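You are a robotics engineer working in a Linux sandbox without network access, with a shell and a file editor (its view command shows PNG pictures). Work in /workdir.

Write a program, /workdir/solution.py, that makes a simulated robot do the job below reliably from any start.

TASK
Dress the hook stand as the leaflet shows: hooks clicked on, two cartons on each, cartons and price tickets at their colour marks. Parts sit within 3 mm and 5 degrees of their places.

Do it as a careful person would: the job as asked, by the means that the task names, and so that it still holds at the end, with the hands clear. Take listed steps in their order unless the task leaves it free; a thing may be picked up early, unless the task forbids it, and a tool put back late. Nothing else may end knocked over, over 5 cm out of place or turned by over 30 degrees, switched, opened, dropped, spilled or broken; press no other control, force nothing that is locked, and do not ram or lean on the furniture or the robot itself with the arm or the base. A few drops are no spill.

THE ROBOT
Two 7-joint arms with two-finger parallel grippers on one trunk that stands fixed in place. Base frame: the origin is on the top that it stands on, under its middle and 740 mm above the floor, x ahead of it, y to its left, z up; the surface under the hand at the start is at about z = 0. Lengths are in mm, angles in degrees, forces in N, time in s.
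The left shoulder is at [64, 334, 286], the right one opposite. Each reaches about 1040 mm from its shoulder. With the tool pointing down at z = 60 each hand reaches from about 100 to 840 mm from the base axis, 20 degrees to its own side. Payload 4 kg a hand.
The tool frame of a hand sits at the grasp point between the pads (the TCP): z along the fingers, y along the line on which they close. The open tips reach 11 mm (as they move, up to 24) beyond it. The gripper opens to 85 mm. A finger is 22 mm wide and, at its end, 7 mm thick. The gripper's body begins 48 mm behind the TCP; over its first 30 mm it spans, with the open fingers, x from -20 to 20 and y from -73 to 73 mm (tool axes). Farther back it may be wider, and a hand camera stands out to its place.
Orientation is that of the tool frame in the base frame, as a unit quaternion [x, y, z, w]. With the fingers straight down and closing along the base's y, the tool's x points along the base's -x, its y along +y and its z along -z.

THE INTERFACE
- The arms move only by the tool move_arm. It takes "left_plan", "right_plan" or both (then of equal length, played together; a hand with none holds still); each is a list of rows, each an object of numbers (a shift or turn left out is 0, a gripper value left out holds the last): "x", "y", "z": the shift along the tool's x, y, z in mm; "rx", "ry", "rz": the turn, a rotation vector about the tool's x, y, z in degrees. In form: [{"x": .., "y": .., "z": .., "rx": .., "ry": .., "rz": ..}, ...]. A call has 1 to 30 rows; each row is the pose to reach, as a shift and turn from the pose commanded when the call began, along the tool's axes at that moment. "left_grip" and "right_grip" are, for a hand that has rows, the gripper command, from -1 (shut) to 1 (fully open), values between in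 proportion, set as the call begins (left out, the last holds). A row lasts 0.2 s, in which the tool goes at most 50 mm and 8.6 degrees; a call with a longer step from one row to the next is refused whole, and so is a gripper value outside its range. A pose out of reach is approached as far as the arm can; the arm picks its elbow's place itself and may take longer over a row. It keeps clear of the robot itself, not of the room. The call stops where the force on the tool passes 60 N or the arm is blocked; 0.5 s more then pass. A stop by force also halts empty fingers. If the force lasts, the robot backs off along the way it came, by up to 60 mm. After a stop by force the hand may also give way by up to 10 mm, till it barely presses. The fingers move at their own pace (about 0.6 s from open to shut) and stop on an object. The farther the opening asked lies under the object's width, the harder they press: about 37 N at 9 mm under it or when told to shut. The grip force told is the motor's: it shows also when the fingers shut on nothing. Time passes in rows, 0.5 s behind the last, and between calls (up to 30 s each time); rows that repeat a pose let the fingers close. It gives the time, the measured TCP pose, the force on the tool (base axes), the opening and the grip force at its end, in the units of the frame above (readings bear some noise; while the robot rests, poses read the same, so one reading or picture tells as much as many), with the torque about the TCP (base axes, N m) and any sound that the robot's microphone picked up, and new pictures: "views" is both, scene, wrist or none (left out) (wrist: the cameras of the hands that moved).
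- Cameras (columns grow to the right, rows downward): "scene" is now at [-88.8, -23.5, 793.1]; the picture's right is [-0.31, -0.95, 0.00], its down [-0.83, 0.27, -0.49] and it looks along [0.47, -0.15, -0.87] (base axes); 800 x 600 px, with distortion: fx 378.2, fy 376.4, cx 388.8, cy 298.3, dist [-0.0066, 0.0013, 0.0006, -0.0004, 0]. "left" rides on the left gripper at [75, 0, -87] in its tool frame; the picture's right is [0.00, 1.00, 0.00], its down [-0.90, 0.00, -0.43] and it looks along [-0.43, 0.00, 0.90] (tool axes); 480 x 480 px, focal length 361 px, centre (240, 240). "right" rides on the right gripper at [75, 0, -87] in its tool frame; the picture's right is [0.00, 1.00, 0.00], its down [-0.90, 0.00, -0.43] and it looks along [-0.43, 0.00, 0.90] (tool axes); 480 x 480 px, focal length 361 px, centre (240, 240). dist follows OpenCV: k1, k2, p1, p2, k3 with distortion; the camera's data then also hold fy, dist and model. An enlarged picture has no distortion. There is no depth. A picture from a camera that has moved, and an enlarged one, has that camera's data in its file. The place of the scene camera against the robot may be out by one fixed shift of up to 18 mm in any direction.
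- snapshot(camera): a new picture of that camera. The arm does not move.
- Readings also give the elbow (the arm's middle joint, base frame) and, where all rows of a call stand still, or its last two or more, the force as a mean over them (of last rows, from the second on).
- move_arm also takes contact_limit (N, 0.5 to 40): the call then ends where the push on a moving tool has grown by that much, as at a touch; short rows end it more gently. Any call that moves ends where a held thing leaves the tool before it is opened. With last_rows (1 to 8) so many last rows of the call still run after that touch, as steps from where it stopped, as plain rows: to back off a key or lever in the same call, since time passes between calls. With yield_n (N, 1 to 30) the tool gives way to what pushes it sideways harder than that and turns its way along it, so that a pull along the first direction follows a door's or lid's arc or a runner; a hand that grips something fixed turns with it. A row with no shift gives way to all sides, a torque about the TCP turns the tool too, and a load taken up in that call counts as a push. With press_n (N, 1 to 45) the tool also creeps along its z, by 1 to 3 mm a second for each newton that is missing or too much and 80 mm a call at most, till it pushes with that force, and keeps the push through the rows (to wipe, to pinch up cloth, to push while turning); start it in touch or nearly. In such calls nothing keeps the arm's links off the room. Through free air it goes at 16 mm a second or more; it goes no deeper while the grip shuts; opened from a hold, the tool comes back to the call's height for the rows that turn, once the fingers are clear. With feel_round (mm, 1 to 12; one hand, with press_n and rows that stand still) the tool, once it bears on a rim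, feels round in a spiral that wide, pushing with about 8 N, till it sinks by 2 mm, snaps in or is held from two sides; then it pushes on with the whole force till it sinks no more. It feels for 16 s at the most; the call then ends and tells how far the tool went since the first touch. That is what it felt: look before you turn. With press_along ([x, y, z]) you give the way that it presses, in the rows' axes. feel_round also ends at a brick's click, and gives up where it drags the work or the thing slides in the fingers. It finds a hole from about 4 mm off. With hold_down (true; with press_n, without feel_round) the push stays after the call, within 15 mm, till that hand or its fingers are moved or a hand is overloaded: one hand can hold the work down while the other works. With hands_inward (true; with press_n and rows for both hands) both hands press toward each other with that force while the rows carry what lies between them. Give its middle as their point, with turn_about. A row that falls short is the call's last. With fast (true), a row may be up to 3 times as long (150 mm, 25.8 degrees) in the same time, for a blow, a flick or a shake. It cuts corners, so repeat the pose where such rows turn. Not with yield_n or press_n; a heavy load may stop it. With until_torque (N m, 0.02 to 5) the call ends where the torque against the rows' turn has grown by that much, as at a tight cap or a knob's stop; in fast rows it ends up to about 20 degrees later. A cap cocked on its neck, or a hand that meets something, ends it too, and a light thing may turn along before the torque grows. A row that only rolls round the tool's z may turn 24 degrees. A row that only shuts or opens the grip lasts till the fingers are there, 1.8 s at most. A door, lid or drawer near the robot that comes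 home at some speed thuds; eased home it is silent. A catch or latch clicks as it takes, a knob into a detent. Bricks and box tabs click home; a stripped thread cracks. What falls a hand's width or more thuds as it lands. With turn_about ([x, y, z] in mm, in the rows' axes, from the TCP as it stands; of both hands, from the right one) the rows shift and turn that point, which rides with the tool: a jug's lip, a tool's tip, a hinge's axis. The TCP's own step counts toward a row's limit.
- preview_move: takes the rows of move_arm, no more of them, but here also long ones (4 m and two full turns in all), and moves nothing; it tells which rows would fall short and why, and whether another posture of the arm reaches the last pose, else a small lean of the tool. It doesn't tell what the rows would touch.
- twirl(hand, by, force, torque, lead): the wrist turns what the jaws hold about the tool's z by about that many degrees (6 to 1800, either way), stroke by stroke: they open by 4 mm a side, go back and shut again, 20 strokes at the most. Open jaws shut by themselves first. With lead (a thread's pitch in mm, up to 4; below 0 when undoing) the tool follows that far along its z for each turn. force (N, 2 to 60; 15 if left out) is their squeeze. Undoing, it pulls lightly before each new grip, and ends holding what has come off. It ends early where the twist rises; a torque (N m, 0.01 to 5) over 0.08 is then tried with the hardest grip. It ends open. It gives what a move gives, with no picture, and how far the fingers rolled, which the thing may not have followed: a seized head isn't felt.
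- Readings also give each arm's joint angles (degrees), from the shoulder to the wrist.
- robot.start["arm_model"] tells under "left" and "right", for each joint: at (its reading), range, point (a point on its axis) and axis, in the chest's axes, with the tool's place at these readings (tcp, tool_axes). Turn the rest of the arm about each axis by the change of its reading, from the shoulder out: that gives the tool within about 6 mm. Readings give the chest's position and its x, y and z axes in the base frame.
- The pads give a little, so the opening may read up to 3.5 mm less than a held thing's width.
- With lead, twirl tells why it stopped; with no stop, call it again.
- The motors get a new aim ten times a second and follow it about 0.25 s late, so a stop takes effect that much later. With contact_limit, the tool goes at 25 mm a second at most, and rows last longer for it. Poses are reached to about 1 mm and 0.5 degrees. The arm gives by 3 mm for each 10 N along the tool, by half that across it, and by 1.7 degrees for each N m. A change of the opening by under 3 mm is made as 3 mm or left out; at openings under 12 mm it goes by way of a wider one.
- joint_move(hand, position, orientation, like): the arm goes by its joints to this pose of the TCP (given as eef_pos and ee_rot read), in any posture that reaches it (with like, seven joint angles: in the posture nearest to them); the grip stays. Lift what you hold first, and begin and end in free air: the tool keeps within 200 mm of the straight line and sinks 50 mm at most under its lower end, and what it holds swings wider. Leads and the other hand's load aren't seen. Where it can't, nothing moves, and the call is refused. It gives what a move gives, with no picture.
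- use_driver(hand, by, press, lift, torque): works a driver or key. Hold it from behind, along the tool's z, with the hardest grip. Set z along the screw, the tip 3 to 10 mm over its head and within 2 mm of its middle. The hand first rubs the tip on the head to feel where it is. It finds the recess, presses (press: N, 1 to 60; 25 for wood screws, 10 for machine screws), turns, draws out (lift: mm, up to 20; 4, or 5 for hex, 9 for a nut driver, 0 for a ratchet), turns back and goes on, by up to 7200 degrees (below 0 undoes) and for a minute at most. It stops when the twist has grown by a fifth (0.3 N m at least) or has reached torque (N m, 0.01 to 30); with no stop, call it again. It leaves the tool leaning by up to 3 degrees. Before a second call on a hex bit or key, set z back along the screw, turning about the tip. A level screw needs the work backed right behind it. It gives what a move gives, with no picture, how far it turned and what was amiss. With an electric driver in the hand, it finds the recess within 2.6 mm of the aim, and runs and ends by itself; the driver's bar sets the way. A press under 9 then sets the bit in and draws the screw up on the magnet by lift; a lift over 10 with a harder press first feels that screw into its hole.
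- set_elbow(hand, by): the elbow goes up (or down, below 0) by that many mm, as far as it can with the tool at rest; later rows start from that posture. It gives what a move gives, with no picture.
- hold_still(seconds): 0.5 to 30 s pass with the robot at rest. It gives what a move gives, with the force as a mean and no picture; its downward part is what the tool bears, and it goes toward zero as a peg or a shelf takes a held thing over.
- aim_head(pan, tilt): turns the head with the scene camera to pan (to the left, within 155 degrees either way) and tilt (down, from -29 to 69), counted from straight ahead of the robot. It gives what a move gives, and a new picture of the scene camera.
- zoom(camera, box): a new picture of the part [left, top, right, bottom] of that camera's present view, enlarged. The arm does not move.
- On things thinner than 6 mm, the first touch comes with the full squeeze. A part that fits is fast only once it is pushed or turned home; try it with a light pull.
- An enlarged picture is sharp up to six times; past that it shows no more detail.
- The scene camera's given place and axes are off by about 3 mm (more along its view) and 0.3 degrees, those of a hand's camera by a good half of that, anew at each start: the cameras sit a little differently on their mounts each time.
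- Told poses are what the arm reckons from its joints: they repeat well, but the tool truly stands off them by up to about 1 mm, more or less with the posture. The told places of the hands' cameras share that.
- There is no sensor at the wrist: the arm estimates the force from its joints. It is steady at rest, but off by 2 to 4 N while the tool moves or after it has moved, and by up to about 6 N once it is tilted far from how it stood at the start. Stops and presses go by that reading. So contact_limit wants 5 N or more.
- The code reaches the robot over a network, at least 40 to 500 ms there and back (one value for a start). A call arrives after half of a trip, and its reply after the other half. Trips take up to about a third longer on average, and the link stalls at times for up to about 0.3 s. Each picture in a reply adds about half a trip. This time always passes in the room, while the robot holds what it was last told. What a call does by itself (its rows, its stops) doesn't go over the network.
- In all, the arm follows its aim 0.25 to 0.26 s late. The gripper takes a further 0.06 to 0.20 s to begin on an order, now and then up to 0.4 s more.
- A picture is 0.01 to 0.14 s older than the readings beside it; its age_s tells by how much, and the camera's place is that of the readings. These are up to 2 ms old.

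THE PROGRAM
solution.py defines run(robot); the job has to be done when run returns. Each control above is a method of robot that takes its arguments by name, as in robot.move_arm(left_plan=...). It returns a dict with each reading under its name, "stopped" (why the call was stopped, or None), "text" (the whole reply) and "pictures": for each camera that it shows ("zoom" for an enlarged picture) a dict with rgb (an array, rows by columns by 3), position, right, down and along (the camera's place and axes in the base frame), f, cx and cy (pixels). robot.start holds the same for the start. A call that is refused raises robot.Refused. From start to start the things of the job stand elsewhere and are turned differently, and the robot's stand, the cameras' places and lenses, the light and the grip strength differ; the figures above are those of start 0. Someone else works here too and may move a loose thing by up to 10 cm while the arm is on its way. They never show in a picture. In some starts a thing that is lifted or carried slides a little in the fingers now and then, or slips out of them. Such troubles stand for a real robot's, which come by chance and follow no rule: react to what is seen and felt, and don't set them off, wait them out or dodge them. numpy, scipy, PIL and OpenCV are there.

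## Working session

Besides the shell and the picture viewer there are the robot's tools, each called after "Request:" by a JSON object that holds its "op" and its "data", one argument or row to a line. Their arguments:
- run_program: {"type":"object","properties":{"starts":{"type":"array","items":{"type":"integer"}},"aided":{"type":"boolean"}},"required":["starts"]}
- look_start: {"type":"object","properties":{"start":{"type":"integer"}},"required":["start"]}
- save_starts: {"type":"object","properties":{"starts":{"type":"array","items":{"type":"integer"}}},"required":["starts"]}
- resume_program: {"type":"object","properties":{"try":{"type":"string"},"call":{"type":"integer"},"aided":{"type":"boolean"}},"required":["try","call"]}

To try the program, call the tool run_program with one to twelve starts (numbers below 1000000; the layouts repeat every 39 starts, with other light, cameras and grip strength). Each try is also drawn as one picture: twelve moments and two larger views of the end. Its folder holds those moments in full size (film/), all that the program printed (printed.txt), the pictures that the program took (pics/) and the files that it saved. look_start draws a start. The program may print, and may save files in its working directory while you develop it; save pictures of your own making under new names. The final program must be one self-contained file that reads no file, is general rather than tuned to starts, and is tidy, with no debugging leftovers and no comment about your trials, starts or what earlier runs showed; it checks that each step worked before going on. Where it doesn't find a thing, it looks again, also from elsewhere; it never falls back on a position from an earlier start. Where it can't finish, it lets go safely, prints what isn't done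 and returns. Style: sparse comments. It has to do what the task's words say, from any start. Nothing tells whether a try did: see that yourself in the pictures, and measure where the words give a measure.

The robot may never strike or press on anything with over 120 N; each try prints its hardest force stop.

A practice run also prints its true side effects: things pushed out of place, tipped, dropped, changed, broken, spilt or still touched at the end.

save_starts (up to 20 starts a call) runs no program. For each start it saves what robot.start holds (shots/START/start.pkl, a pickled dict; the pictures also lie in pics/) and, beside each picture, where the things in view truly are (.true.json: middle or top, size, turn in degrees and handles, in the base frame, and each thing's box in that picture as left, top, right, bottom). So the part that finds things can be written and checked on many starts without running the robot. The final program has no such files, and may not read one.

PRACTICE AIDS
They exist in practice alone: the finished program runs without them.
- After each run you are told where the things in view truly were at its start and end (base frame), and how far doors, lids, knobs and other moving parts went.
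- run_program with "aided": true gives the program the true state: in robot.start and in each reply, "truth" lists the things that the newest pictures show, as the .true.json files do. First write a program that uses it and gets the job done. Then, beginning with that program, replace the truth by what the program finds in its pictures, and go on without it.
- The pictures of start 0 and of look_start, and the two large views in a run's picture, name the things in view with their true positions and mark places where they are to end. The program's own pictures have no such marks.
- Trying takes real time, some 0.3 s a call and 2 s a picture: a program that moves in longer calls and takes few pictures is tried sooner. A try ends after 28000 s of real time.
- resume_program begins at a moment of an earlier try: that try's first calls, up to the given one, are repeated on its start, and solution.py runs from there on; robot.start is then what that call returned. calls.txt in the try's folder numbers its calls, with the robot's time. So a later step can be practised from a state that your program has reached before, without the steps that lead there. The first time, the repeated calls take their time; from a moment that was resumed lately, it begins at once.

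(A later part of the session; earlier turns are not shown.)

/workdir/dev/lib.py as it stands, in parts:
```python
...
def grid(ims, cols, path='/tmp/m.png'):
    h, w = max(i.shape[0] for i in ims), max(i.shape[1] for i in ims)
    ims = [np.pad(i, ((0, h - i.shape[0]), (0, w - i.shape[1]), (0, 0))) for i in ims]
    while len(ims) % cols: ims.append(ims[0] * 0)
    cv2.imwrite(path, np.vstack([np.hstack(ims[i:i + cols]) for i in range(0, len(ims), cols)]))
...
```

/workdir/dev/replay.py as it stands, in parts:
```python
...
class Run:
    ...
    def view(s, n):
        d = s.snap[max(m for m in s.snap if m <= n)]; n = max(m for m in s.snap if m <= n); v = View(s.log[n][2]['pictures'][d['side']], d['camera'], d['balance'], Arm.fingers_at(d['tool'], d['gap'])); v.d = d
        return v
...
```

```bash
cd /workdir && sed -n 330,600p src/f_work.py
```

```text
                raise Trouble("the hand met something")
            self.trail.append(M)
        self.trail.pop()
        arm.fingers(hold.width - CARTON_SQUEEZE if part.shape is CARTON else 0.0)
        note("  gap", arm.gap, arm.read("finger_force"), np.round(apart(arm.tool, tool), 1))
        if not arm.holding() or abs(arm.gap - hold.width) > 4:
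            arm.fingers(descent.opening)
            raise Trouble("the grip missed")
        self.load, self.in_hand, self.glimpse, part.on_stand = part, inv(hold.tool), None, None

    def lift(self):
        arm = self.arm
        if arm.go(between(arm.aim, self.trail[-1], min(1.0, 14 / apart(arm.aim, self.trail[-1])[0])), touch=14):
            arm.fingers(arm.gap + 10)
            self.load = None
            raise Trouble("the part is stuck")
        self.trail[0] = raised(self.trail[0], max(0.0, LAYER + 30 - lowest(self.trail[0], self.balls())))
        arm.go(*self.trail[::-1], step=30, look=True)
        self.trail = []
        self.sight_load()

    def lies_as_before(self):
        """Whether the print on the part in the hand is where the camera saw it last."""
        if self.arm.gap < 1.2:
            raise Trouble("the part has left the fingers")
        if self.glimpse is None or self.load.shape is HOOK:
            return False
        return same_print(self.glimpse[0], self.arm.view, self.load.shape.drawn.at(self.glimpse[1])[0])

    def sight_load(self, slides=SLIDES):
        """Measure how the part lies in the fingers."""
        arm, part, view, still = self.arm, self.load, self.arm.view, self.lies_as_before()
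        tool, squeeze = view.camera @ inv(arm.mount), np.eye(4)
        pads, before, alike = tool @ pose(z=tip_reach(arm.gap) - 6), tool @ self.in_hand, self.world.alike(part)
        if part.shape is CARTON:
            axis = np.abs(self.in_hand[1, :3]).argmax()
            squeeze[axis, axis] = min(1.0, arm.gap / (2 * CARTON.solid.halves[0, axis]))
        spread, reach = ((0.3, 0.3, 0.3, 0.2, 0.5, 0.2), 2.0) if still else ((4, 1.5, 4, 0.7, 6, 0.7), 4.0)
        fits = []
        for sink, pitch in slides[:1] if still else slides:
            X = raised(pads @ pose(pitch=pitch) @ inv(pads) @ before, -sink) @ squeeze
            fits.append(fit(part.shape, part.paint, X, [view], spread, reach, about=pads, alike=alike))
            if fits[-1].support > 0.85 and fits[-1].fill > 0.5 and fits[-1].seen > 45:
                break
        best = max(fits, key=lambda result: merit(result) + 0.08 * (result is fits[0]) - 5 / (result.seen + 1))
        X = best.X @ inv(squeeze)
        note("  load", still, six(inv(before) @ X), np.round(best[1:], 2), len(fits))
        if best.support < 0.55 or best.fill < 0.2:
            self.glimpse = None
            raise Trouble("the part can't be made out in the hand")
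        part.X, self.in_hand, self.glimpse = X, inv(tool) @ X, (view, X)

    def hold(self):
        return Hold(inv(self.in_hand), round(self.arm.gap), 0.0)

    def bring(self, on_stand):
        return self.world.stand @ on_stand @ inv(self.in_hand)

    def check_hold(self, job):
        if self.planner().fitting(job, self.hold()) < 1:
            raise Trouble("the part can't be fitted as it is held")

    def approach(self, job):
        """Bring the part before its place, and line it up by the camera."""
        self.check_hold(job)
        self.travel(self.planner().gate(job, inv(self.in_hand)))
        self.sight_load()
        if not self.sight_stand(7.0):
            self.find_stand_again()
            raise Trouble("the stand has been moved")
        self.notice()
        self.check_hold(job)
        self.work(self.bring(job.near), step=25, look=True)
        self.line_up(job.near)

    def line_up(self, on_stand):
        """Close to the stand: see that the part hasn't slid, and correct its pose."""
        for _ in range(4):
            if self.load.shape is HOOK:
                self.sight_load()
            elif not self.lies_as_before():
                raise Trouble("the part has slid")
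            self.load.X = self.arm.tool @ self.in_hand
            if not self.sight_stand():
                raise Trouble("the stand is not where it was")
            error = self.load.shape.differs(self.load.X, self.world.stand @ on_stand)
            note("  line up", six(inv(self.world.stand @ on_stand) @ self.load.X), round(error, 1))
            if error < 2.5:
                return
            if self.arm.go(self.bring(on_stand), touch=6, look=True):
                raise Trouble("the part met something")
        raise Trouble("the part won't line up")

    def let_go(self, job):
        part = self.load
        self.arm.fingers(self.arm.gap + RELEASE[part.shape] + (part.shape is CARTON))
        part.X, part.on_stand = self.world.stand @ job.goal, job.goal
        self.load, self.trail = None, []
        return part

    def clip_on(self, job, nudge):
        arm, shift = self.arm, pose(0.6 * nudge)
        if self.work(self.bring(raised(job.near @ shift, -2)), self.bring(raised(job.goal @ shift, HOOK_LET_GO)), touch=7):
            raise Trouble("the hook caught on the rail")
        part = self.let_go(job)
        arm.go(raised(arm.aim, 45), step=15)
        self.press_home(part, job)

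    def press_home(self, part, job):
        """Push the clip down with shut fingers until it clicks."""
        arm, world = self.arm, self.world
        presser = job.goal @ pose(-1, 0, 28, pitch=20, roll=180) @ pose(-11, 0, -tip_reach(0))
        arm.go(raised(world.stand @ presser, 25), opening=0, look=True)
        self.examine(part, job)
        if part.X is None or HOOK.differs(part.on_stand, job.goal) > 9:
            raise Trouble("the hook doesn't sit on the rail")
        presser, arm.heard = world.stand @ presser, ""
        for force in (24, 34):
            self.work(raised(presser, 6), raised(presser, -force / 2), touch=force)
            note("  press", six(inv(presser) @ arm.tool), arm.read("force"), arm.heard)
            self.retrace()
            if "snap" in arm.heard:
                part.job, part.on_stand, part.X = job, job.goal, world.stand @ job.goal
                return arm.go(raised(presser, 50), opening=60)
        raise Trouble("the hook did not click")

    def hang(self, job, nudge):
        shift = pose(z=nudge)
        if self.work(self.bring(job.near @ shift @ pose(-2)), self.bring(self.threaded(job) @ shift), touch=6, look=True):
            raise Trouble("the carton caught on the hook")
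        self.settle(job)

    @staticmethod
    def threaded(job):
        """Let go, a carton swings forward a little, as it bears on the sloping wire."""
        return job.goal @ pose(-SWING, 0, 3.5)

    def settle(self, job):
        arm, threaded = self.arm, self.threaded(job)
        self.line_up(threaded)
        arm.go(self.bring(threaded), self.bring(raised(threaded, -3.7)), step=2)
        part = self.let_go(job)
        self.withdraw(45, 35)
        self.accept(part, job)

    def slot_in(self, job, nudge):
        """Lower the ticket; where it meets the slot's rim, try a little farther back and forward."""
        arm = self.arm
        self.trail.append(arm.aim)
        for shift in (0.0, -0.9, 0.9, -1.8, 1.8):
            goal = job.goal @ pose(shift + 0.5 * nudge)
            arm.go(self.bring(raised(goal, 13)), self.bring(raised(goal, -0.5)), touch=10)
            height = (inv(self.world.stand @ job.goal) @ arm.tool @ self.in_hand)[2, 3]
            note("  slot", shift, round(height, 1), arm.read("force"))
            if height < 3:
                break
            arm.go(raised(arm.aim, 5))
        else:
            raise Trouble("the ticket caught on its slot")
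        part = self.let_go(job)
        self.withdraw(30, 70)
        self.accept(part, job)

    def withdraw(self, back, up):
        clear = self.arm.aim @ pose(z=-back)
        self.trail = [raised(clear, up), clear]
        self.arm.go(clear, raised(clear, up), step=15, look=True)
        self.trail = []

    def set_down(self, spot):
        arm, part = self.arm, self.load
        self.travel(hover(spot @ inv(self.in_hand), self.balls(), 30))
        self.sight_load()
        self.notice()
        tool = spot @ inv(self.in_hand)
        if self.planner().taking(part.shape, raised(spot, 8), self.hold(), extras=(14,)).ease < 1:
            raise Trouble("there is no room to set the part down")
        self.work(raised(tool, arm.aim[2, 3] - tool[2, 3] - 15), raised(tool, 15), step=20)
        arm.go(raised(tool, -0.3), touch=6)
        self.release(spot)

    def release(self, X):
        arm, part = self.arm, self.load
        arm.fingers(min(arm.gap + 14, FULL_GAP))
        part.X, part.spread, self.load = X, RESTING, None
        arm.go(raised(arm.aim, 35), step=10)
        arm.go(self.trail[0], look=True)
        self.trail = []
        self.notice()

    def put_aside(self, job):
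        """Set the held part down on a free place: properly if it can be made out, else by touch."""
        part = self.load
        spots = self.planner().free_spots(self.arm.tool[:3, 3])
        for rest, cell in [*zip(part.shape.rests, itertools.repeat(None)), *zip(itertools.repeat(None), spots[:4])]:
            try:
                if rest is not None:
                    spot = self.planner().parking(part, self.hold(), rest, spots, None)
                    if spot is not None:
                        self.set_down(spot)
                else:
                    self.travel(moved(self.arm.tool, cell + (0, 0, 220) - self.arm.tool[:3, 3]))
                    self.work(raised(self.arm.aim, -lowest(self.arm.aim, hand_balls(self.arm.gap))), touch=6)
                    self.release(self.arm.tool @ self.in_hand)
                    part.forget()
            except Trouble as trouble:
                note("aside", trouble)
                self.back_out(job)
            if not self.load:
                return
        raise Trouble("there is nowhere to set the part down")

    def examine(self, part, job, views=None):
        """Measure a part at or near its place on the stand; if it isn't there, it counts as lost."""
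        world, y = self.world, job.goal[1, 3]
        part.X = world.stand @ job.goal
        if views is None:
            self.sight_stand()
        starts = {HOOK: [job.goal @ pose(0, 0, z, pitch=pitch) for z in (8, 14, 20) for pitch in (0, 15)],
                  CARTON: [hanging(x, y) for x in range(14, int(HOOK_TIP), 6)],
                  TICKET: [job.goal @ pose(0, 0, z, roll=roll) for z in (0, 4, 9) for roll in (0, 8, -8)]}[part.shape]
        taken = [other.X for other in world.known([part]) if other.on_stand is not None and other.shape is part.shape]
        fits = []
        for start, spread in [(job.goal, SETTLED[part.shape]), *((start, LOOSE) for start in starts)]:
            fits.append(world.measure(part, world.stand @ start, views or [self.arm.view], 3.5, spread))
            if any(part.shape.differs(other, fits[-1].X) < 12 for other in taken):
                fits.pop()
            elif fits[-1].support > 0.8 and fits[-1].fill > 0.5:
                break
        best = max(fits, key=lambda result: merit(result) + 0.08 * (result is fits[0]), default=Fit(None, 0.0, 0, 0.0))
        note("  examine", job.name, None if best.X is None else six(inv(world.stand @ job.goal) @ best.X), np.round(best[1:], 2), len(fits))
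        if best.support < 0.5 or best.fill < 0.2:
            part.forget()
        else:
            part.X, part.on_stand, part.spread = best.X, inv(world.stand) @ best.X, LOOSE

    def accept(self, part, job, views=None):
        """Count the job as done if the part sits right; one picture alone is trusted less than several."""
        self.examine(part, job, views)
        part.job = None
        if part.X is not None:
            distance, angle = apart(part.on_stand, job.goal, part.shape.middle)
            note("  off", np.round(carry(part.on_stand, part.shape.middle) - carry(job.goal, part.shape.middle), 1), round(angle, 1))
            if max(distance / 2.3, angle / 4) < (1 if views else 2):
                part.job = job

    def inspect(self):
        """Measure the cartons and tickets from several sides; those that don't sit right are to be done again."""
        world, views = self.world, []
        for y, side, slant in ((-100, -25, 50), (0, 0, 20), (100, 25, 50)):
            S = world.stand
            views.append(self.view_of(carry(S, (60, y, 90)), 370, heading(S) + np.array([side, 0]), (slant, 35, 20)))
            if not self.sight_stand(5.0):
                self.find_stand_again()
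                views = [self.arm.view]
        for part in world.parts:
            if part.job and part.shape is not HOOK:
                self.accept(part, part.job, views)


def run(robot):
    dresser = Dresser(robot)
    try:
        dresser.dress()
    except Trouble as trouble:
        print(trouble)
    print("left:", [job.name for job in dresser.left()])
```

```bash
cd /workdir && cat dev/trace.py dev/replay.py dev/lib.py dev/sum.py dev/edit.py dev/t3.py /tmp/hk2.py; ls; ls runs 2>/dev/null | tail -20
```

```text
# ---- development only: record and trace
import pickle as _pickle, time as _time, traceback as _tb
_run = run
class _Tap:
    def __init__(s, robot):
        s.r, s.Refused, s.start, s.log, s.n = robot, robot.Refused, robot.start, [], 0
        s.keep('start', {}, robot.start)
    def keep(s, name, args, reply):
        r = dict(reply)
        if r.get('pictures'):
            r['pictures'] = {k: dict(p, rgb=cv2.imencode('.png', np.ascontiguousarray(p['rgb']))[1]) for k, p in r['pictures'].items()}
        with open('replies.pkl', 'ab') as f: _pickle.dump((name, args, r), f)
    def __getattr__(s, name):
        def call(**args):
            try:
                reply = getattr(s.r, name)(**args)
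            except s.Refused as e:
                s.keep(name, args, {'refused': str(e)}); note('REFUSED', name, str(e)[:200]); raise
            s.n += 1; _T['n'] = s.n; _T['clock'] = reply.get('clock', _T['clock'])
            s.keep(name, args, reply)
            h = [l for l in reply.get('text', '').split('\n') if l.startswith('heard')]
            if reply.get('stopped') or h: note('  !', (reply.get('stopped') or '')[:150], h)
            return reply
        return call
_T = dict(n=0, clock=0)
def note(*a):
    with open('trace.txt', 'a') as f: print(f"[{_T['n']:3d} {_T['clock']:6.1f}]", *a, file=f)
import warnings as _w; _w.simplefilter('ignore'); np.set_printoptions(suppress=True, linewidth=200)
def six(X):
    return np.round([*X[:3, 3], *Rotation.from_matrix(X[:3, :3]).as_euler('ZYX', degrees=True)], 1).tolist()
def run(robot):
    t = _time.process_time()
    try:
        _run(_Tap(robot))
    except Exception:
        note(_tb.format_exc()); print(_tb.format_exc())
    print('calls', _T['n'], 'clock', _T['clock'], 'cpu', round(_time.process_time() - t))
"""Replays a run's replies through the run's own solution.py; keeps, for each picture, the view and the world as it stood after it."""
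import sys, pickle, copy, os, re
sys.path.insert(0, '/workdir/dev')
import lib
from lib import *
def snapshots(run):
    cache = f'/tmp/snap_{run}.pkl'
    if not os.path.exists(cache):
        src = open(f'/workdir/runs/{run}/solution.py').read().split('# ---- development only')[0]
        G = dict(note=lambda *a: None, six=six, __name__='old'); exec(src, G)
        R = Fake(run); out = {}; D = []
        kinds = {G['HOOK']: 'hook', G['CARTON']: 'carton', G['TICKET']: 'ticket'}
        class Tap:
            start, Refused = R.start, R.Refused
            def __getattr__(s, name):
                def call(**a):
                    keep(); return getattr(R, name)(**a)
                return call
        def keep():
            if not D or not hasattr(D[0], 'world'): return
            d = D[0]; v = d.arm.view; r = R.log[min(R.i, len(R.log) - 1)][2]
            if v is None or d.arm.side not in (r.get('pictures') or {}): return
            out[R.i] = dict(side=d.arm.side, camera=v.camera, balance=v.balance, hand=v.hand, tool=v.camera @ inv(d.arm.mount), gap=d.arm.gap, stand=d.world.stand, in_hand=d.in_hand,
                world={k: copy.deepcopy(getattr(d.world, k)) for k in ('bare', 'top', 'room', 'strangers', 'colours', 'unsearched')}, shoulder=d.arm.reach.shoulder, mount=d.arm.mount,
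                parts=[(kinds[p.shape], p.paint, p.X, p is d.load, p.on_stand) for p in d.world.parts])
        init = G['Scout'].__init__
        def hook(s, robot): D.append(s); init(s, robot)
        G['Scout'].__init__ = hook
        G['print'] = lambda *a: None
        try: G['run'](Tap())
        except BaseException as e: print('replay ended:', repr(e)[:100]); keep()
        pickle.dump(out, open(cache, 'wb'))
    return pickle.load(open(cache, 'rb'))
SH = dict(hook=HOOK, carton=CARTON, ticket=TICKET)
class Run:
    def __init__(s, run):
        s.snap, s.log = snapshots(run), replies(run)
    def view(s, n):
        d = s.snap[max(m for m in s.snap if m <= n)]; n = max(m for m in s.snap if m <= n); v = View(s.log[n][2]['pictures'][d['side']], d['camera'], d['balance'], Arm.fingers_at(d['tool'], d['gap'])); v.d = d
        return v
    def world(s, n):
        d = s.snap[max(m for m in s.snap if m <= n)]; b = np.array([60., -330 if d['side'] == 'right' else 330, 286]); W = World(d['stand'], b, b * (1, -1, 1)); W.load = None
        W.top = (d['stand'][:2, 3] + (-490, -700), d['stand'][:2, 3] + (250, 700))
        if 'world' in d:
            W = World(d['stand'], d['shoulder'], d['shoulder'] * (1, -1, 1)); W.load = None
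            for k, x in d['world'].items(): setattr(W, k, x)
        W.reach = Reach(s.log[0][2]['arm_model'][d['side']], np.array(s.log[0][2]['chest position']))
        for p, (k, c, X, held, on) in zip(W.parts, d['parts']):
            p.X, p.on_stand = X, on
            if held: W.load = p
        return W
    def show(s, n, k=1.25):
        n = max(m for m in s.snap if m <= n)
        v, W = s.view(n), s.world(n); im = draw(v, [], k)
        for p in W.known():
            im = np.where((d := draw(v, [(p.shape, p.X, (255, 0, 255) if p is W.load else (255, 255, 0))], k, blocks=Boxes(W.screens([p])))) != draw(v, [], k), d, im)
        im = np.where((d := draw(v, [(STAND, W.stand, (0, 255, 0))], k, blocks=Boxes(W.things()))) != draw(v, [], k), d, im)
        im = im[::-1, ::-1].copy(); cv2.putText(im, str(n), (5, 20), 0, .7, (255, 255, 255), 2)
        return im
if __name__ == '__main__':
    r = Run(sys.argv[1]); ns = [int(a) for a in sys.argv[2:]]; k = 1.25 if len(ns) < 7 else .94
    grid([r.show(n, k) for n in ns], 3 if len(ns) < 7 else 4)
"""Loads the program's parts into one namespace, and saved pictures / truth."""
import glob, json, pickle, sys, os
import numpy as np, cv2
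def source():
    return '\n\n'.join(open(f).read() for f in sorted(glob.glob('/workdir/src/*.py')))
for _f in sorted(glob.glob('/workdir/src/*.py')):
    exec(compile(open(_f).read(), _f, 'exec'), globals())
def picture(path):
    path = path[:-4] if path.endswith('.png') else path
    c = json.load(open(path + '.json'))
    for k in ('position', 'right', 'down', 'along'): c[k] = np.array(c[k], float)
    c['rgb'] = cv2.imread(path + '.png')[:, :, ::-1].copy()
    return c
def start(n): return pickle.load(open(f'/workdir/shots/{n}/start.pkl', 'rb'))
NAMES = {'plaster': 'red', 'floss': 'green', 'bud': 'blue', 'hair tie': 'yellow'}
def truth_pose(t):
    c = t['centre']
    if 'hook' in t['name'] and 'stand' not in t['name']:
        return 'hook', 'metal', pose(c[0], c[1], 0.6, t['yaw'] - 90) @ pose(-40, 0, 0, pitch=5)
    for k in ('carton', 'ticket'):
        if t['name'].endswith(k):
            return k, NAMES[t['name'][:-len(k) - 1]], pose(c[0], c[1], t['foot_top_z'][0], t['yaw'] - 90)
    if 'hook stand' in t['name']:
        return 'stand', 'dark', pose(c[0], c[1], 0, t['yaw'] - 90) @ pose(-50)
    return t['name'], None, pose(*c, t['yaw'])
def truth(n):
    seen = {}
    for f in glob.glob(f'/workdir/shots/{n}/pics/*.true.json'):
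        for t in json.load(open(f))['things']: seen[(t['name'], tuple(t['centre']))] = t
    return [truth_pose(t) for t in seen.values()]
def draw(view, items, k=2, rot=False, blocks=None):
    """items: (shape, X, bgr)"""
    im = cv2.resize(np.clip(view.rgb[:, :, ::-1], 0, 255).astype(np.uint8), None, fx=k, fy=k, interpolation=cv2.INTER_CUBIC)
    for shape, X, col in items:
        e = view.edges(shape, X, 'metal', 1, blocks or NOTHING)
        if e is None: continue
        for (u, v), o in zip(view.project(e[0])[0] * k, e[5]):
            cv2.circle(im, (int((u - .5) * 16), int((v - .5) * 16)), 14 if o else 8, col, -1, cv2.LINE_AA, 4)
    return im[::-1, ::-1].copy() if rot else im
def classes(view):
    col = dict(table=(120, 160, 180), metal=(255, 255, 255), red=(0, 0, 255), green=(0, 200, 0), blue=(255, 80, 0), yellow=(0, 230, 255))
    return np.clip(sum(view.paint(k)[..., None] * np.array(c) for k, c in col.items()), 0, 255).astype(np.uint8)
def grid(ims, cols, path='/tmp/m.png'):
    h, w = max(i.shape[0] for i in ims), max(i.shape[1] for i in ims)
    ims = [np.pad(i, ((0, h - i.shape[0]), (0, w - i.shape[1]), (0, 0))) for i in ims]
    while len(ims) % cols: ims.append(ims[0] * 0)
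    cv2.imwrite(path, np.vstack([np.hstack(ims[i:i + cols]) for i in range(0, len(ims), cols)]))
def six(X):
    return np.round([*X[:3, 3], *Rotation.from_matrix(X[:3, :3]).as_euler('ZYX', degrees=True)], 1).tolist()
np.set_printoptions(suppress=True, linewidth=200)
def replies(run):
    out = []
    with open(f'/workdir/runs/{run}/replies.pkl', 'rb') as f:
        while True:
            try: name, args, r = pickle.load(f)
            except EOFError: return out
            for p in (r.get('pictures') or {}).values(): p['rgb'] = cv2.imdecode(p['rgb'], 1)
            out.append((name, args, r))
class Fake:
    class Refused(Exception): pass
    class End(BaseException): pass
    def __init__(s, run, upto=10**9):
        s.log = replies(run); s.start = s.log[0][2]; s.i = 0; s.upto = upto
    def __getattr__(s, name):
        def call(**args):
            s.i += 1
            if s.i >= min(len(s.log), s.upto + 1): raise Fake.End('end of record')
            n, a, r = s.log[s.i]
            if n != name: raise Fake.End(f'call {s.i}: recorded {n}, now {name}')
            if 'refused' in r: raise Fake.Refused(r['refused'])
            return r
        return call
def views_of(run, side):
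    R = Fake(run); arm = Arm(R, side); out = []
    for i, (name, a, r) in enumerate(R.log[1:], 1):
        if side in (r.get('pictures') or {}) and side + '_eef_pos' in r:
            arm.take_in(r); v = arm.develop(); v.n = i; v.tool = arm.tool; out.append(v)
    return R, arm, out

NOTES = False
def note(*a):
    if NOTES: print(*a)
"""sum.py PREFIX: troubles per run"""
import sys,glob,re
for d in sorted((d for a in sys.argv[1:] for d in glob.glob(f'/workdir/runs/{a}*')),key=lambda d:[int(x) for x in re.findall(r'\d+',d)]):
    L=open(d+'/trace.txt').read().splitlines(); job=''; print('##',d.split('/')[-1],L[-1][:12])
    for l in L:
        if '=====' in l: job=l.split('===== ')[1]
        elif re.search(r'TROUBLE|trouble|dropped|aside|lost|REFUSED|Error|seek stand|thud|pop|crack|left the tool',l): print('  ',job,'|',l[:170])
        elif 'slot' in l and 'slot 0.0' not in l: print('  ',job,'|',l[:100])
        elif '  off ' in l:
            v=[float(x) for x in re.findall(r'-?\d+\.\d*',l.split('off')[1])]
            if sum(x*x for x in v[:3])**.5>2 or v[3]>3.5: print('  ',job,'|',l[:100])
        elif '  load ' in l:
            v=eval(re.search(r'load \w+ (\[.*?\])',l).group(1))
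            if max(map(abs,v))>3.5: print('  ',job,'|',l[:120])
        elif ' take ' in l and not l.endswith('None'): print('  ',job,'| shift',l[:170])
A,B,C,D,E,F=['/workdir/src/'+n+'.py' for n in ('a_geom','b_sight','c_arm','d_world','e_plan','f_work')]
def sub(path, old, new):
    s=open(path).read()
    assert s.count(old)==1, (path, s.count(old), old)
    open(path,'w').write(s.replace(old,new))
def cut(path, start, end, new):
    """replace from start up to (not including) end"""
    s=open(path).read()
    assert s.count(start)==1, (path, s.count(start), start)
    i=s.index(start); j=len(s) if end is None else s.index(end,i+len(start))
    open(path,'w').write(s[:i]+new+s[j:])
import sys,time; sys.path.insert(0,'/workdir/dev')
from lib import *
KIND={HOOK:'hook',CARTON:'carton',TICKET:'ticket'}; SH={v:k for k,v in KIND.items()}
print(six(hanging(27.3,0)),six(hanging(55.3,0)))
def world_of(n):
    st=start(n); T=truth(n)
    S=pose(*json.load(open('/workdir/dev/stands.json'))[str(n)])
    side='left' if S[1,3]>0 else 'right'
    reach=Reach(st['arm_model'][side],np.array(st['chest position'])); b=reach.shoulder
    W=World(S,b,b*(1,-1,1)); W.top=(S[:2,3]+(-490,-700),S[:2,3]+(250,700))
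    low,high=W.top; far,tall=3000,(-100,2000)
    W.room=[box((-far, low[0]), (-far, far), tall), box((-far, far), (-far, low[1] - 170), tall),box((-far, far), (high[1] + 170, far), tall)]
    W.bare[:]=(W.depth_on_top(GRID)>0)&~((GRID[...,0]<S[0,3]-130)&(GRID[...,1]<S[1,3]-250))
    for k,c,X in T:
        if k in SH:
            p=next((p for p in W.parts if p.shape is SH[k] and p.paint==c and p.X is None),None)
            if p: p.X=X
    return W,reach
if __name__=='__main__':
  for n in range(26):
    W,reach=world_of(n); out=[]; t=time.time()
    for job in jobs_for(COLOURS):
        c=[p for p in W.known() if p.shape is job.shape and p.paint==job.paint and p.on_stand is None]
        if not c: out.append('?'); continue
        plans=[Planner(reach,W,[p]).direct(p,p.X,job) for p in c]
        ok=[x for x in plans if x and x.worth>10]
        if not ok: ok=[x for x in (Planner(reach,W,[p]).shifting(p,job) for p in c) if x]
        if not ok: p=c[0]; out.append(f'NONE({job.name[:9]} {six(p.X)[:4]})')
        else:
            pl=max(ok,key=lambda x:x.worth); p=pl.part; out.append(f'{pl.worth:.0f}' if pl.spot is None else f'S{(pl.worth+14)/2:.0f}/{pl.hold.width:.0f}')
        p.on_stand=job.goal; W.set_stand(W.stand)
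    print(n,six(W.stand)[:2],round(time.time()-t),' '.join(out),flush=True)
import sys,time; sys.path.insert(0,'/workdir/dev')
from replay import *
r=Run('015_start2'); tgt=np.array([100,-614,13.])
ns=(47,61,62,133,134,136,137,138); V={n:r.view(n) for n in ns}
for a,b in list(itertools.permutations(ns,2))[::3]:
    v=V[b]; out=[]
    for k,rest in enumerate(HOOK.rests):
        for s,X in match(HOOK,'metal',v,[pose(*tgt[:2],0,yaw)@rest for yaw in range(0,360,6)],38,0.0,count=2):
            X=fit(HOOK,'metal',X,[v],RESTING,3.).X
            f=fit(HOOK,'metal',X,[V[a],v],RESTING,4.); out.append((merit(f),k,s,f))
    out.sort(key=lambda o:-o[0])
    ang=np.degrees(np.arccos(unit(V[a].eye-tgt)@unit(v.eye-tgt)))
    print(a,b,round(ang),' | '.join(f'r{k} {s:.2f} {f.support:.2f} {f.fill:.2f} {f.seen}' for m,k,s,f in out[:4]),six(out[0][3].X))
__pycache__
dev
pics
runs
shots
solution.py
src
start0
010_start0
011_start0
011_start12
011_start13
011_start19
011_start20
011_start4
012_start0
013_start0
013_start1
013_start2
013_start3
014_start0
014_start1
015_start0
015_start1
015_start2
015_start3
015_start4
015_start5
```

```bash
cd /workdir && head -50 runs/015_start2/trace.txt | cut -c1-170; python3 - <<'E'
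import sys; sys.path.insert(0,'dev')
from replay import *
r=Run('015_start2'); print(sorted(r.snap)[:30])
ns=sorted(r.snap)[:12]
ims=[]
for n in ns:
    v=r.view(n); im=np.clip(v.rgb[:,:,::-1],0,255).astype(np.uint8)[::-1,::-1].copy(); cv2.putText(im,str(n),(5,20),0,.7,(255,255,255),2); ims.append(im)
grid(ims,4)
E
```

```text
[  2   18.2] travel 1 [342.0, -371.1, 331.5, -64.8, 4.4, 179.7] [0.4 0.4] [  5.  -2.  17. 104.  -3.  81. -52.] sag 8
[  3   20.9] travel 1 [419.1, -250.6, 332.4, -0.1, 4.2, -179.6] [1.  0.5] [ 15.  11.   4.  90.  -2.  84. -10.] sag 2
[  4   23.5] travel 1 [341.6, -129.4, 330.3, 65.2, 4.6, 179.9] [1.3 0.2] [ 27.   9. -12.  93.   4.  83.  25.] sag 17
[  4   23.5] calibrate [204.3, -250.5, 0.0, -0.0, 0.0, 0.0] [   0.95 1398.      0.96] ['red', 'green', 'blue', 'yellow'] [42. 42. 42. 42.] [42. 42. 42. 42.]
[  4   23.5]   found 168 green [74.6, -127.8, 8.0, -4.2, -0.1, -0.3] [  0.87 124.     0.74]
[  4   23.5]   found 168 yellow [38.1, -124.1, 8.0, 176.4, -0.3, 0.3] [ 0.89 75.    1.  ]
[  4   23.5]   found 284 metal [215.0, -14.3, 0.1, -1.4, 4.8, -0.3] [  0.86 280.     0.63]
[  5   30.7] travel 1 [-92.7, -140.0, 408.8, -150.4, -15.6, -179.8] [1.3 0.1] [ 66. -11. -33.  97. -20.  97. 110.] sag 51
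[  5   30.7] hunt [ -60. -120.   20.] 3
[  7   42.0] travel 1 [251.1, -623.7, 407.2, -140.8, -15.7, 179.6] [1.4 0.3] [-30.   5.  15.  85.  14.  92. -96.] sag 3
[  7   42.0]   found 372 red [329.8, -604.3, 0.0, 51.3, -0.6, 0.1] [ 0.96 47.    1.  ]
[  7   42.0]   found 372 green [243.6, -648.7, -0.1, 98.2, 0.0, 0.0] [ 0.98 48.    1.  ]
[  7   42.0]   found 372 blue [332.2, -772.4, -0.1, 0.4, -0.5, 0.0] [ 0.99 84.    0.89]
[  7   42.0]   found 372 yellow [273.7, -535.1, 0.6, 105.0, -1.0, -0.2] [  0.98 111.     0.92]
[  7   42.0]   found 284 metal [345.7, -540.5, 0.6, 12.1, 4.9, 0.0] [  0.82 147.     0.45]
[  7   42.0]   found 284 metal [102.4, -594.6, 0.6, -1.8, 4.9, -0.1] [  0.86 128.     0.96]
[  7   42.0] hunt [ 280. -600.   20.] 9
[  9   53.1] travel 1 [244.3, 175.5, 407.7, 156.0, -15.2, 179.9] [1.4 0.3] [ 45.  39. -45.  42.  12. 103.  77.] sag 82
[ 10   54.9]   found 372 red [233.5, 207.3, -0.1, 172.1, -0.1, 0.0] [ 1. 48.  1.]
[ 10   54.9]   found 372 green [347.2, 49.1, -0.1, 54.2, -0.3, -0.1] [  0.89 111.     0.99]
[ 10   54.9]   found 372 blue [307.7, 106.6, -0.2, 77.1, -0.2, 0.1] [ 0.96 73.    0.91]
[ 10   54.9]   found 372 yellow [312.3, 296.0, -0.3, 83.2, -0.6, -0.2] [ 0.94 66.    0.89]
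[ 10   54.9] hunt [280. 160.  20.] 13
[ 12   65.9] travel 1 [-102.7, -582.4, 399.2, 178.6, -35.6, -179.7] [1.3 0.2] [ -37.  -12.   40.  108.   42.   92. -108.] sag 67
[ 12   65.9] hunt [-200. -580.   20.] 13
[ 14   77.7] travel 2 [-62.6, 146.2, 331.9, 156.5, -35.5, 179.9] [2.9 0. ] [ 57.  19. -37.  94. -24.  58.  77.] sag 69
[ 14   77.7] hunt [-140.  180.   20.] 13
[ 16   88.6] travel 2 [54.7, -907.1, 405.6, -132.8, -15.3, 179.6] [3.  0.4] [-61.  35.  55.  51. -21.  92. -29.] sag 95
[ 17   90.2] hunt [  80. -880.   20.] 13
[ 18   94.2] travel 1 [391.0, -924.6, 341.8, -60.8, -15.7, 180.0] [3.5 0.2] [-55.  43.  18.  40. -13.  83.   6.] sag 24
[ 18   94.2] hunt [ 380. -900.   20.] 13
[ 19  101.8] travel 1 [428.3, 319.8, 329.9, 109.8, -35.7, -179.9] [1.2 0.2] [ 40.  56. -36.  30.   1.  77.  53.] sag 57
[ 19  101.8] hunt [400. 400.  20.] 13
[ 21  112.2] travel 1 [-171.1, -841.9, 328.7, -165.8, -35.2, -179.9] [6.6 0.5] [-76.  25.  32.  84.  20.  58. -70.] sag 59
[ 22  113.3] hunt [-260. -860.   20.] 13
[ 22  113.3] ===== hook at the red mark
[ 22  113.3] take metal [102.4, -594.6, 0.6, -1.8, 4.9, -0.1] worth 24.0 lean [0.0, 20.0, 180.0] 52 2 None
[ 23  119.9] travel 1 [112.7, -595.2, 136.6, -1.9, 25.0, 180.0] [1.6 0. ] [-63.  21.  -9. 125.  29.  54.  31.] sag 24
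[ 23  119.9]   part [101.7, -594.5, 0.6, -1.6, 4.8, -0.0] [  0.85 108.     0.39] 0.8
[ 25  126.3]   gap 30.0 43.3 [0.5 0.3]
[ 27  129.0]   load False [-21.9, -1.4, 22.5, -1.9, 73.0, -1.9] [  0.73 114.     0.96] 78
[ 27  129.0] trouble the part can't be fitted as it is held
[ 28  131.4] trouble the part can't be fitted as it is held
[ 29  132.9] trouble the part can't be fitted as it is held
[ 30  134.5] aside there is no clear way
[ 32  138.7] travel 1 [180.4, -781.2, 219.8, -1.7, 24.8, 179.5] [1.3 0.3] [-65.  34.  -7.  82.  25.  79.  50.] sag 23
[ 33  146.9]   ! stopped in row 5 (right hand): the force on the tool changed by as much as was asked; the commanded pose now lies on the row's line, as far along as t []
[ 36  150.9] ===== hook at the green mark
[ 37  154.2] travel 1 [75.8, -798.4, 328.1, 12.5, -35.4, -179.8] [1.5 0.2] [-116.   33.  -16.   69.  -24.   94.  116.] sag 40
[ 37  154.2]   found 284 metal [169.2, -780.3, 0.5, -1.8, 4.9, 0.1] [  0.91 122.     0.52]
[2, 3, 4, 5, 7, 9, 12, 14, 16, 18, 19, 21, 22, 23, 27, 32, 36, 37, 38, 42, 45, 46, 47, 51, 52, 53, 57, 61, 62, 63]
```

View /tmp/m.png

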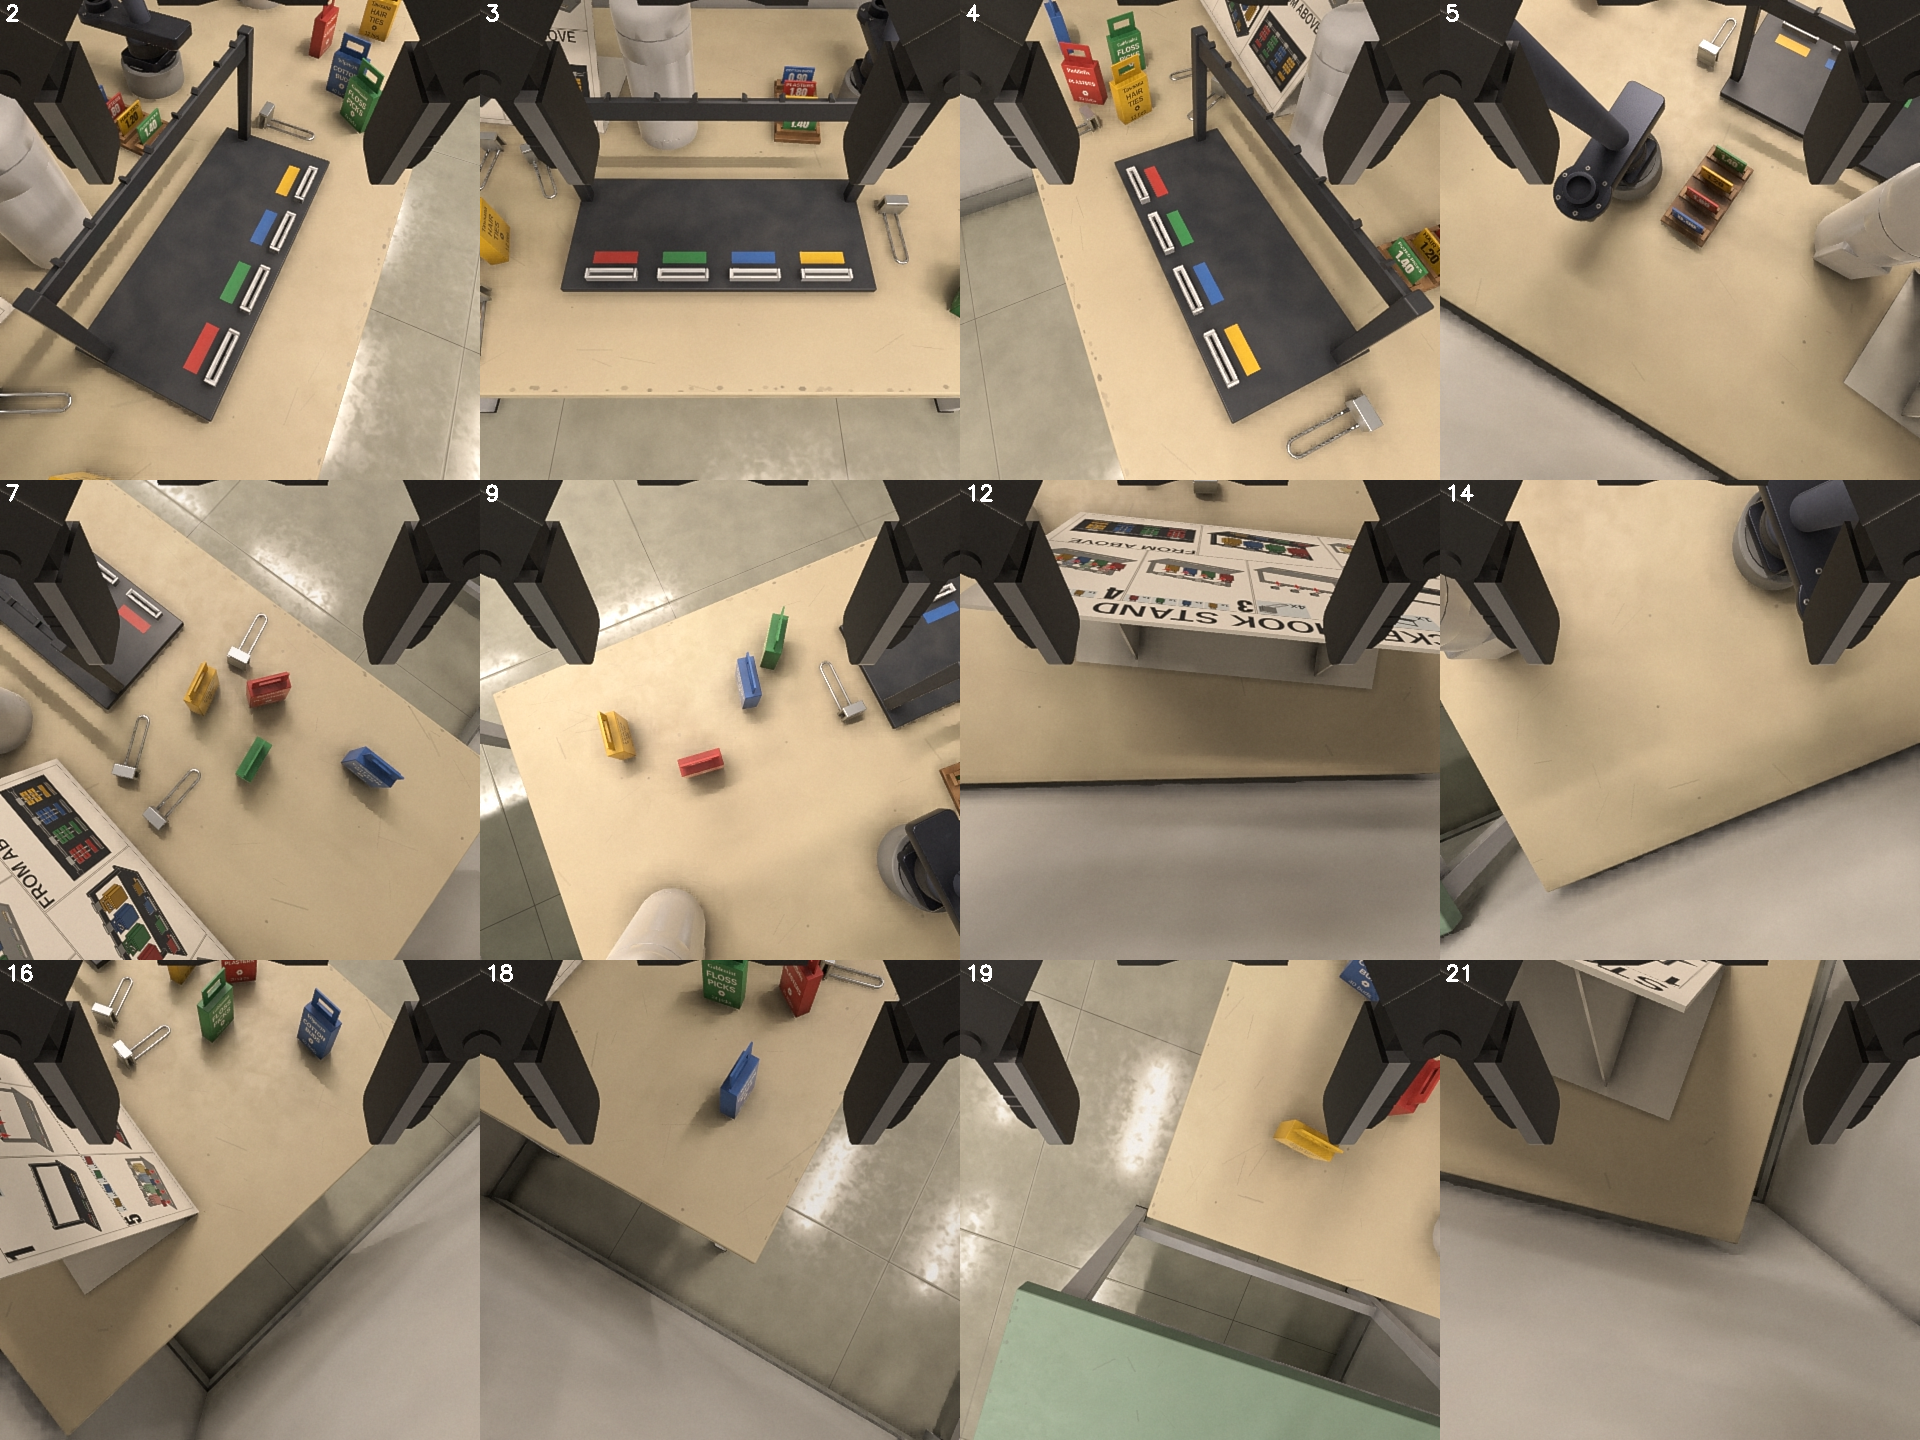

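```bash
cd /workdir && cat > /tmp/hk3.py <<'E'
import sys; sys.path.insert(0,'/workdir/dev')
from replay import *
ims=[]
for run,ns in (('015_start2',(2,4,7,16)),('015_start3',(0,1,2,3)),('015_start5',(0,1,2,4))):
    r=Run(run); keys=sorted(r.snap)
    for n in ns:
        n=n if run=='015_start2' else keys[n+2]
        v=r.view(n); g=np.linalg.norm(v.grain,axis=2)
        im=np.clip(v.rgb[:,:,::-1],0,255).astype(np.uint8)
        im=(0.35*im+0.65*255*g[...,None]).astype(np.uint8)[::-1,::-1].copy(); cv2.putText(im,str(n),(5,20),0,.7,(0,255,255),2); ims.append(im)
grid(ims,4)
E
python3 /tmp/hk3.py
```

```text
(no output)
```

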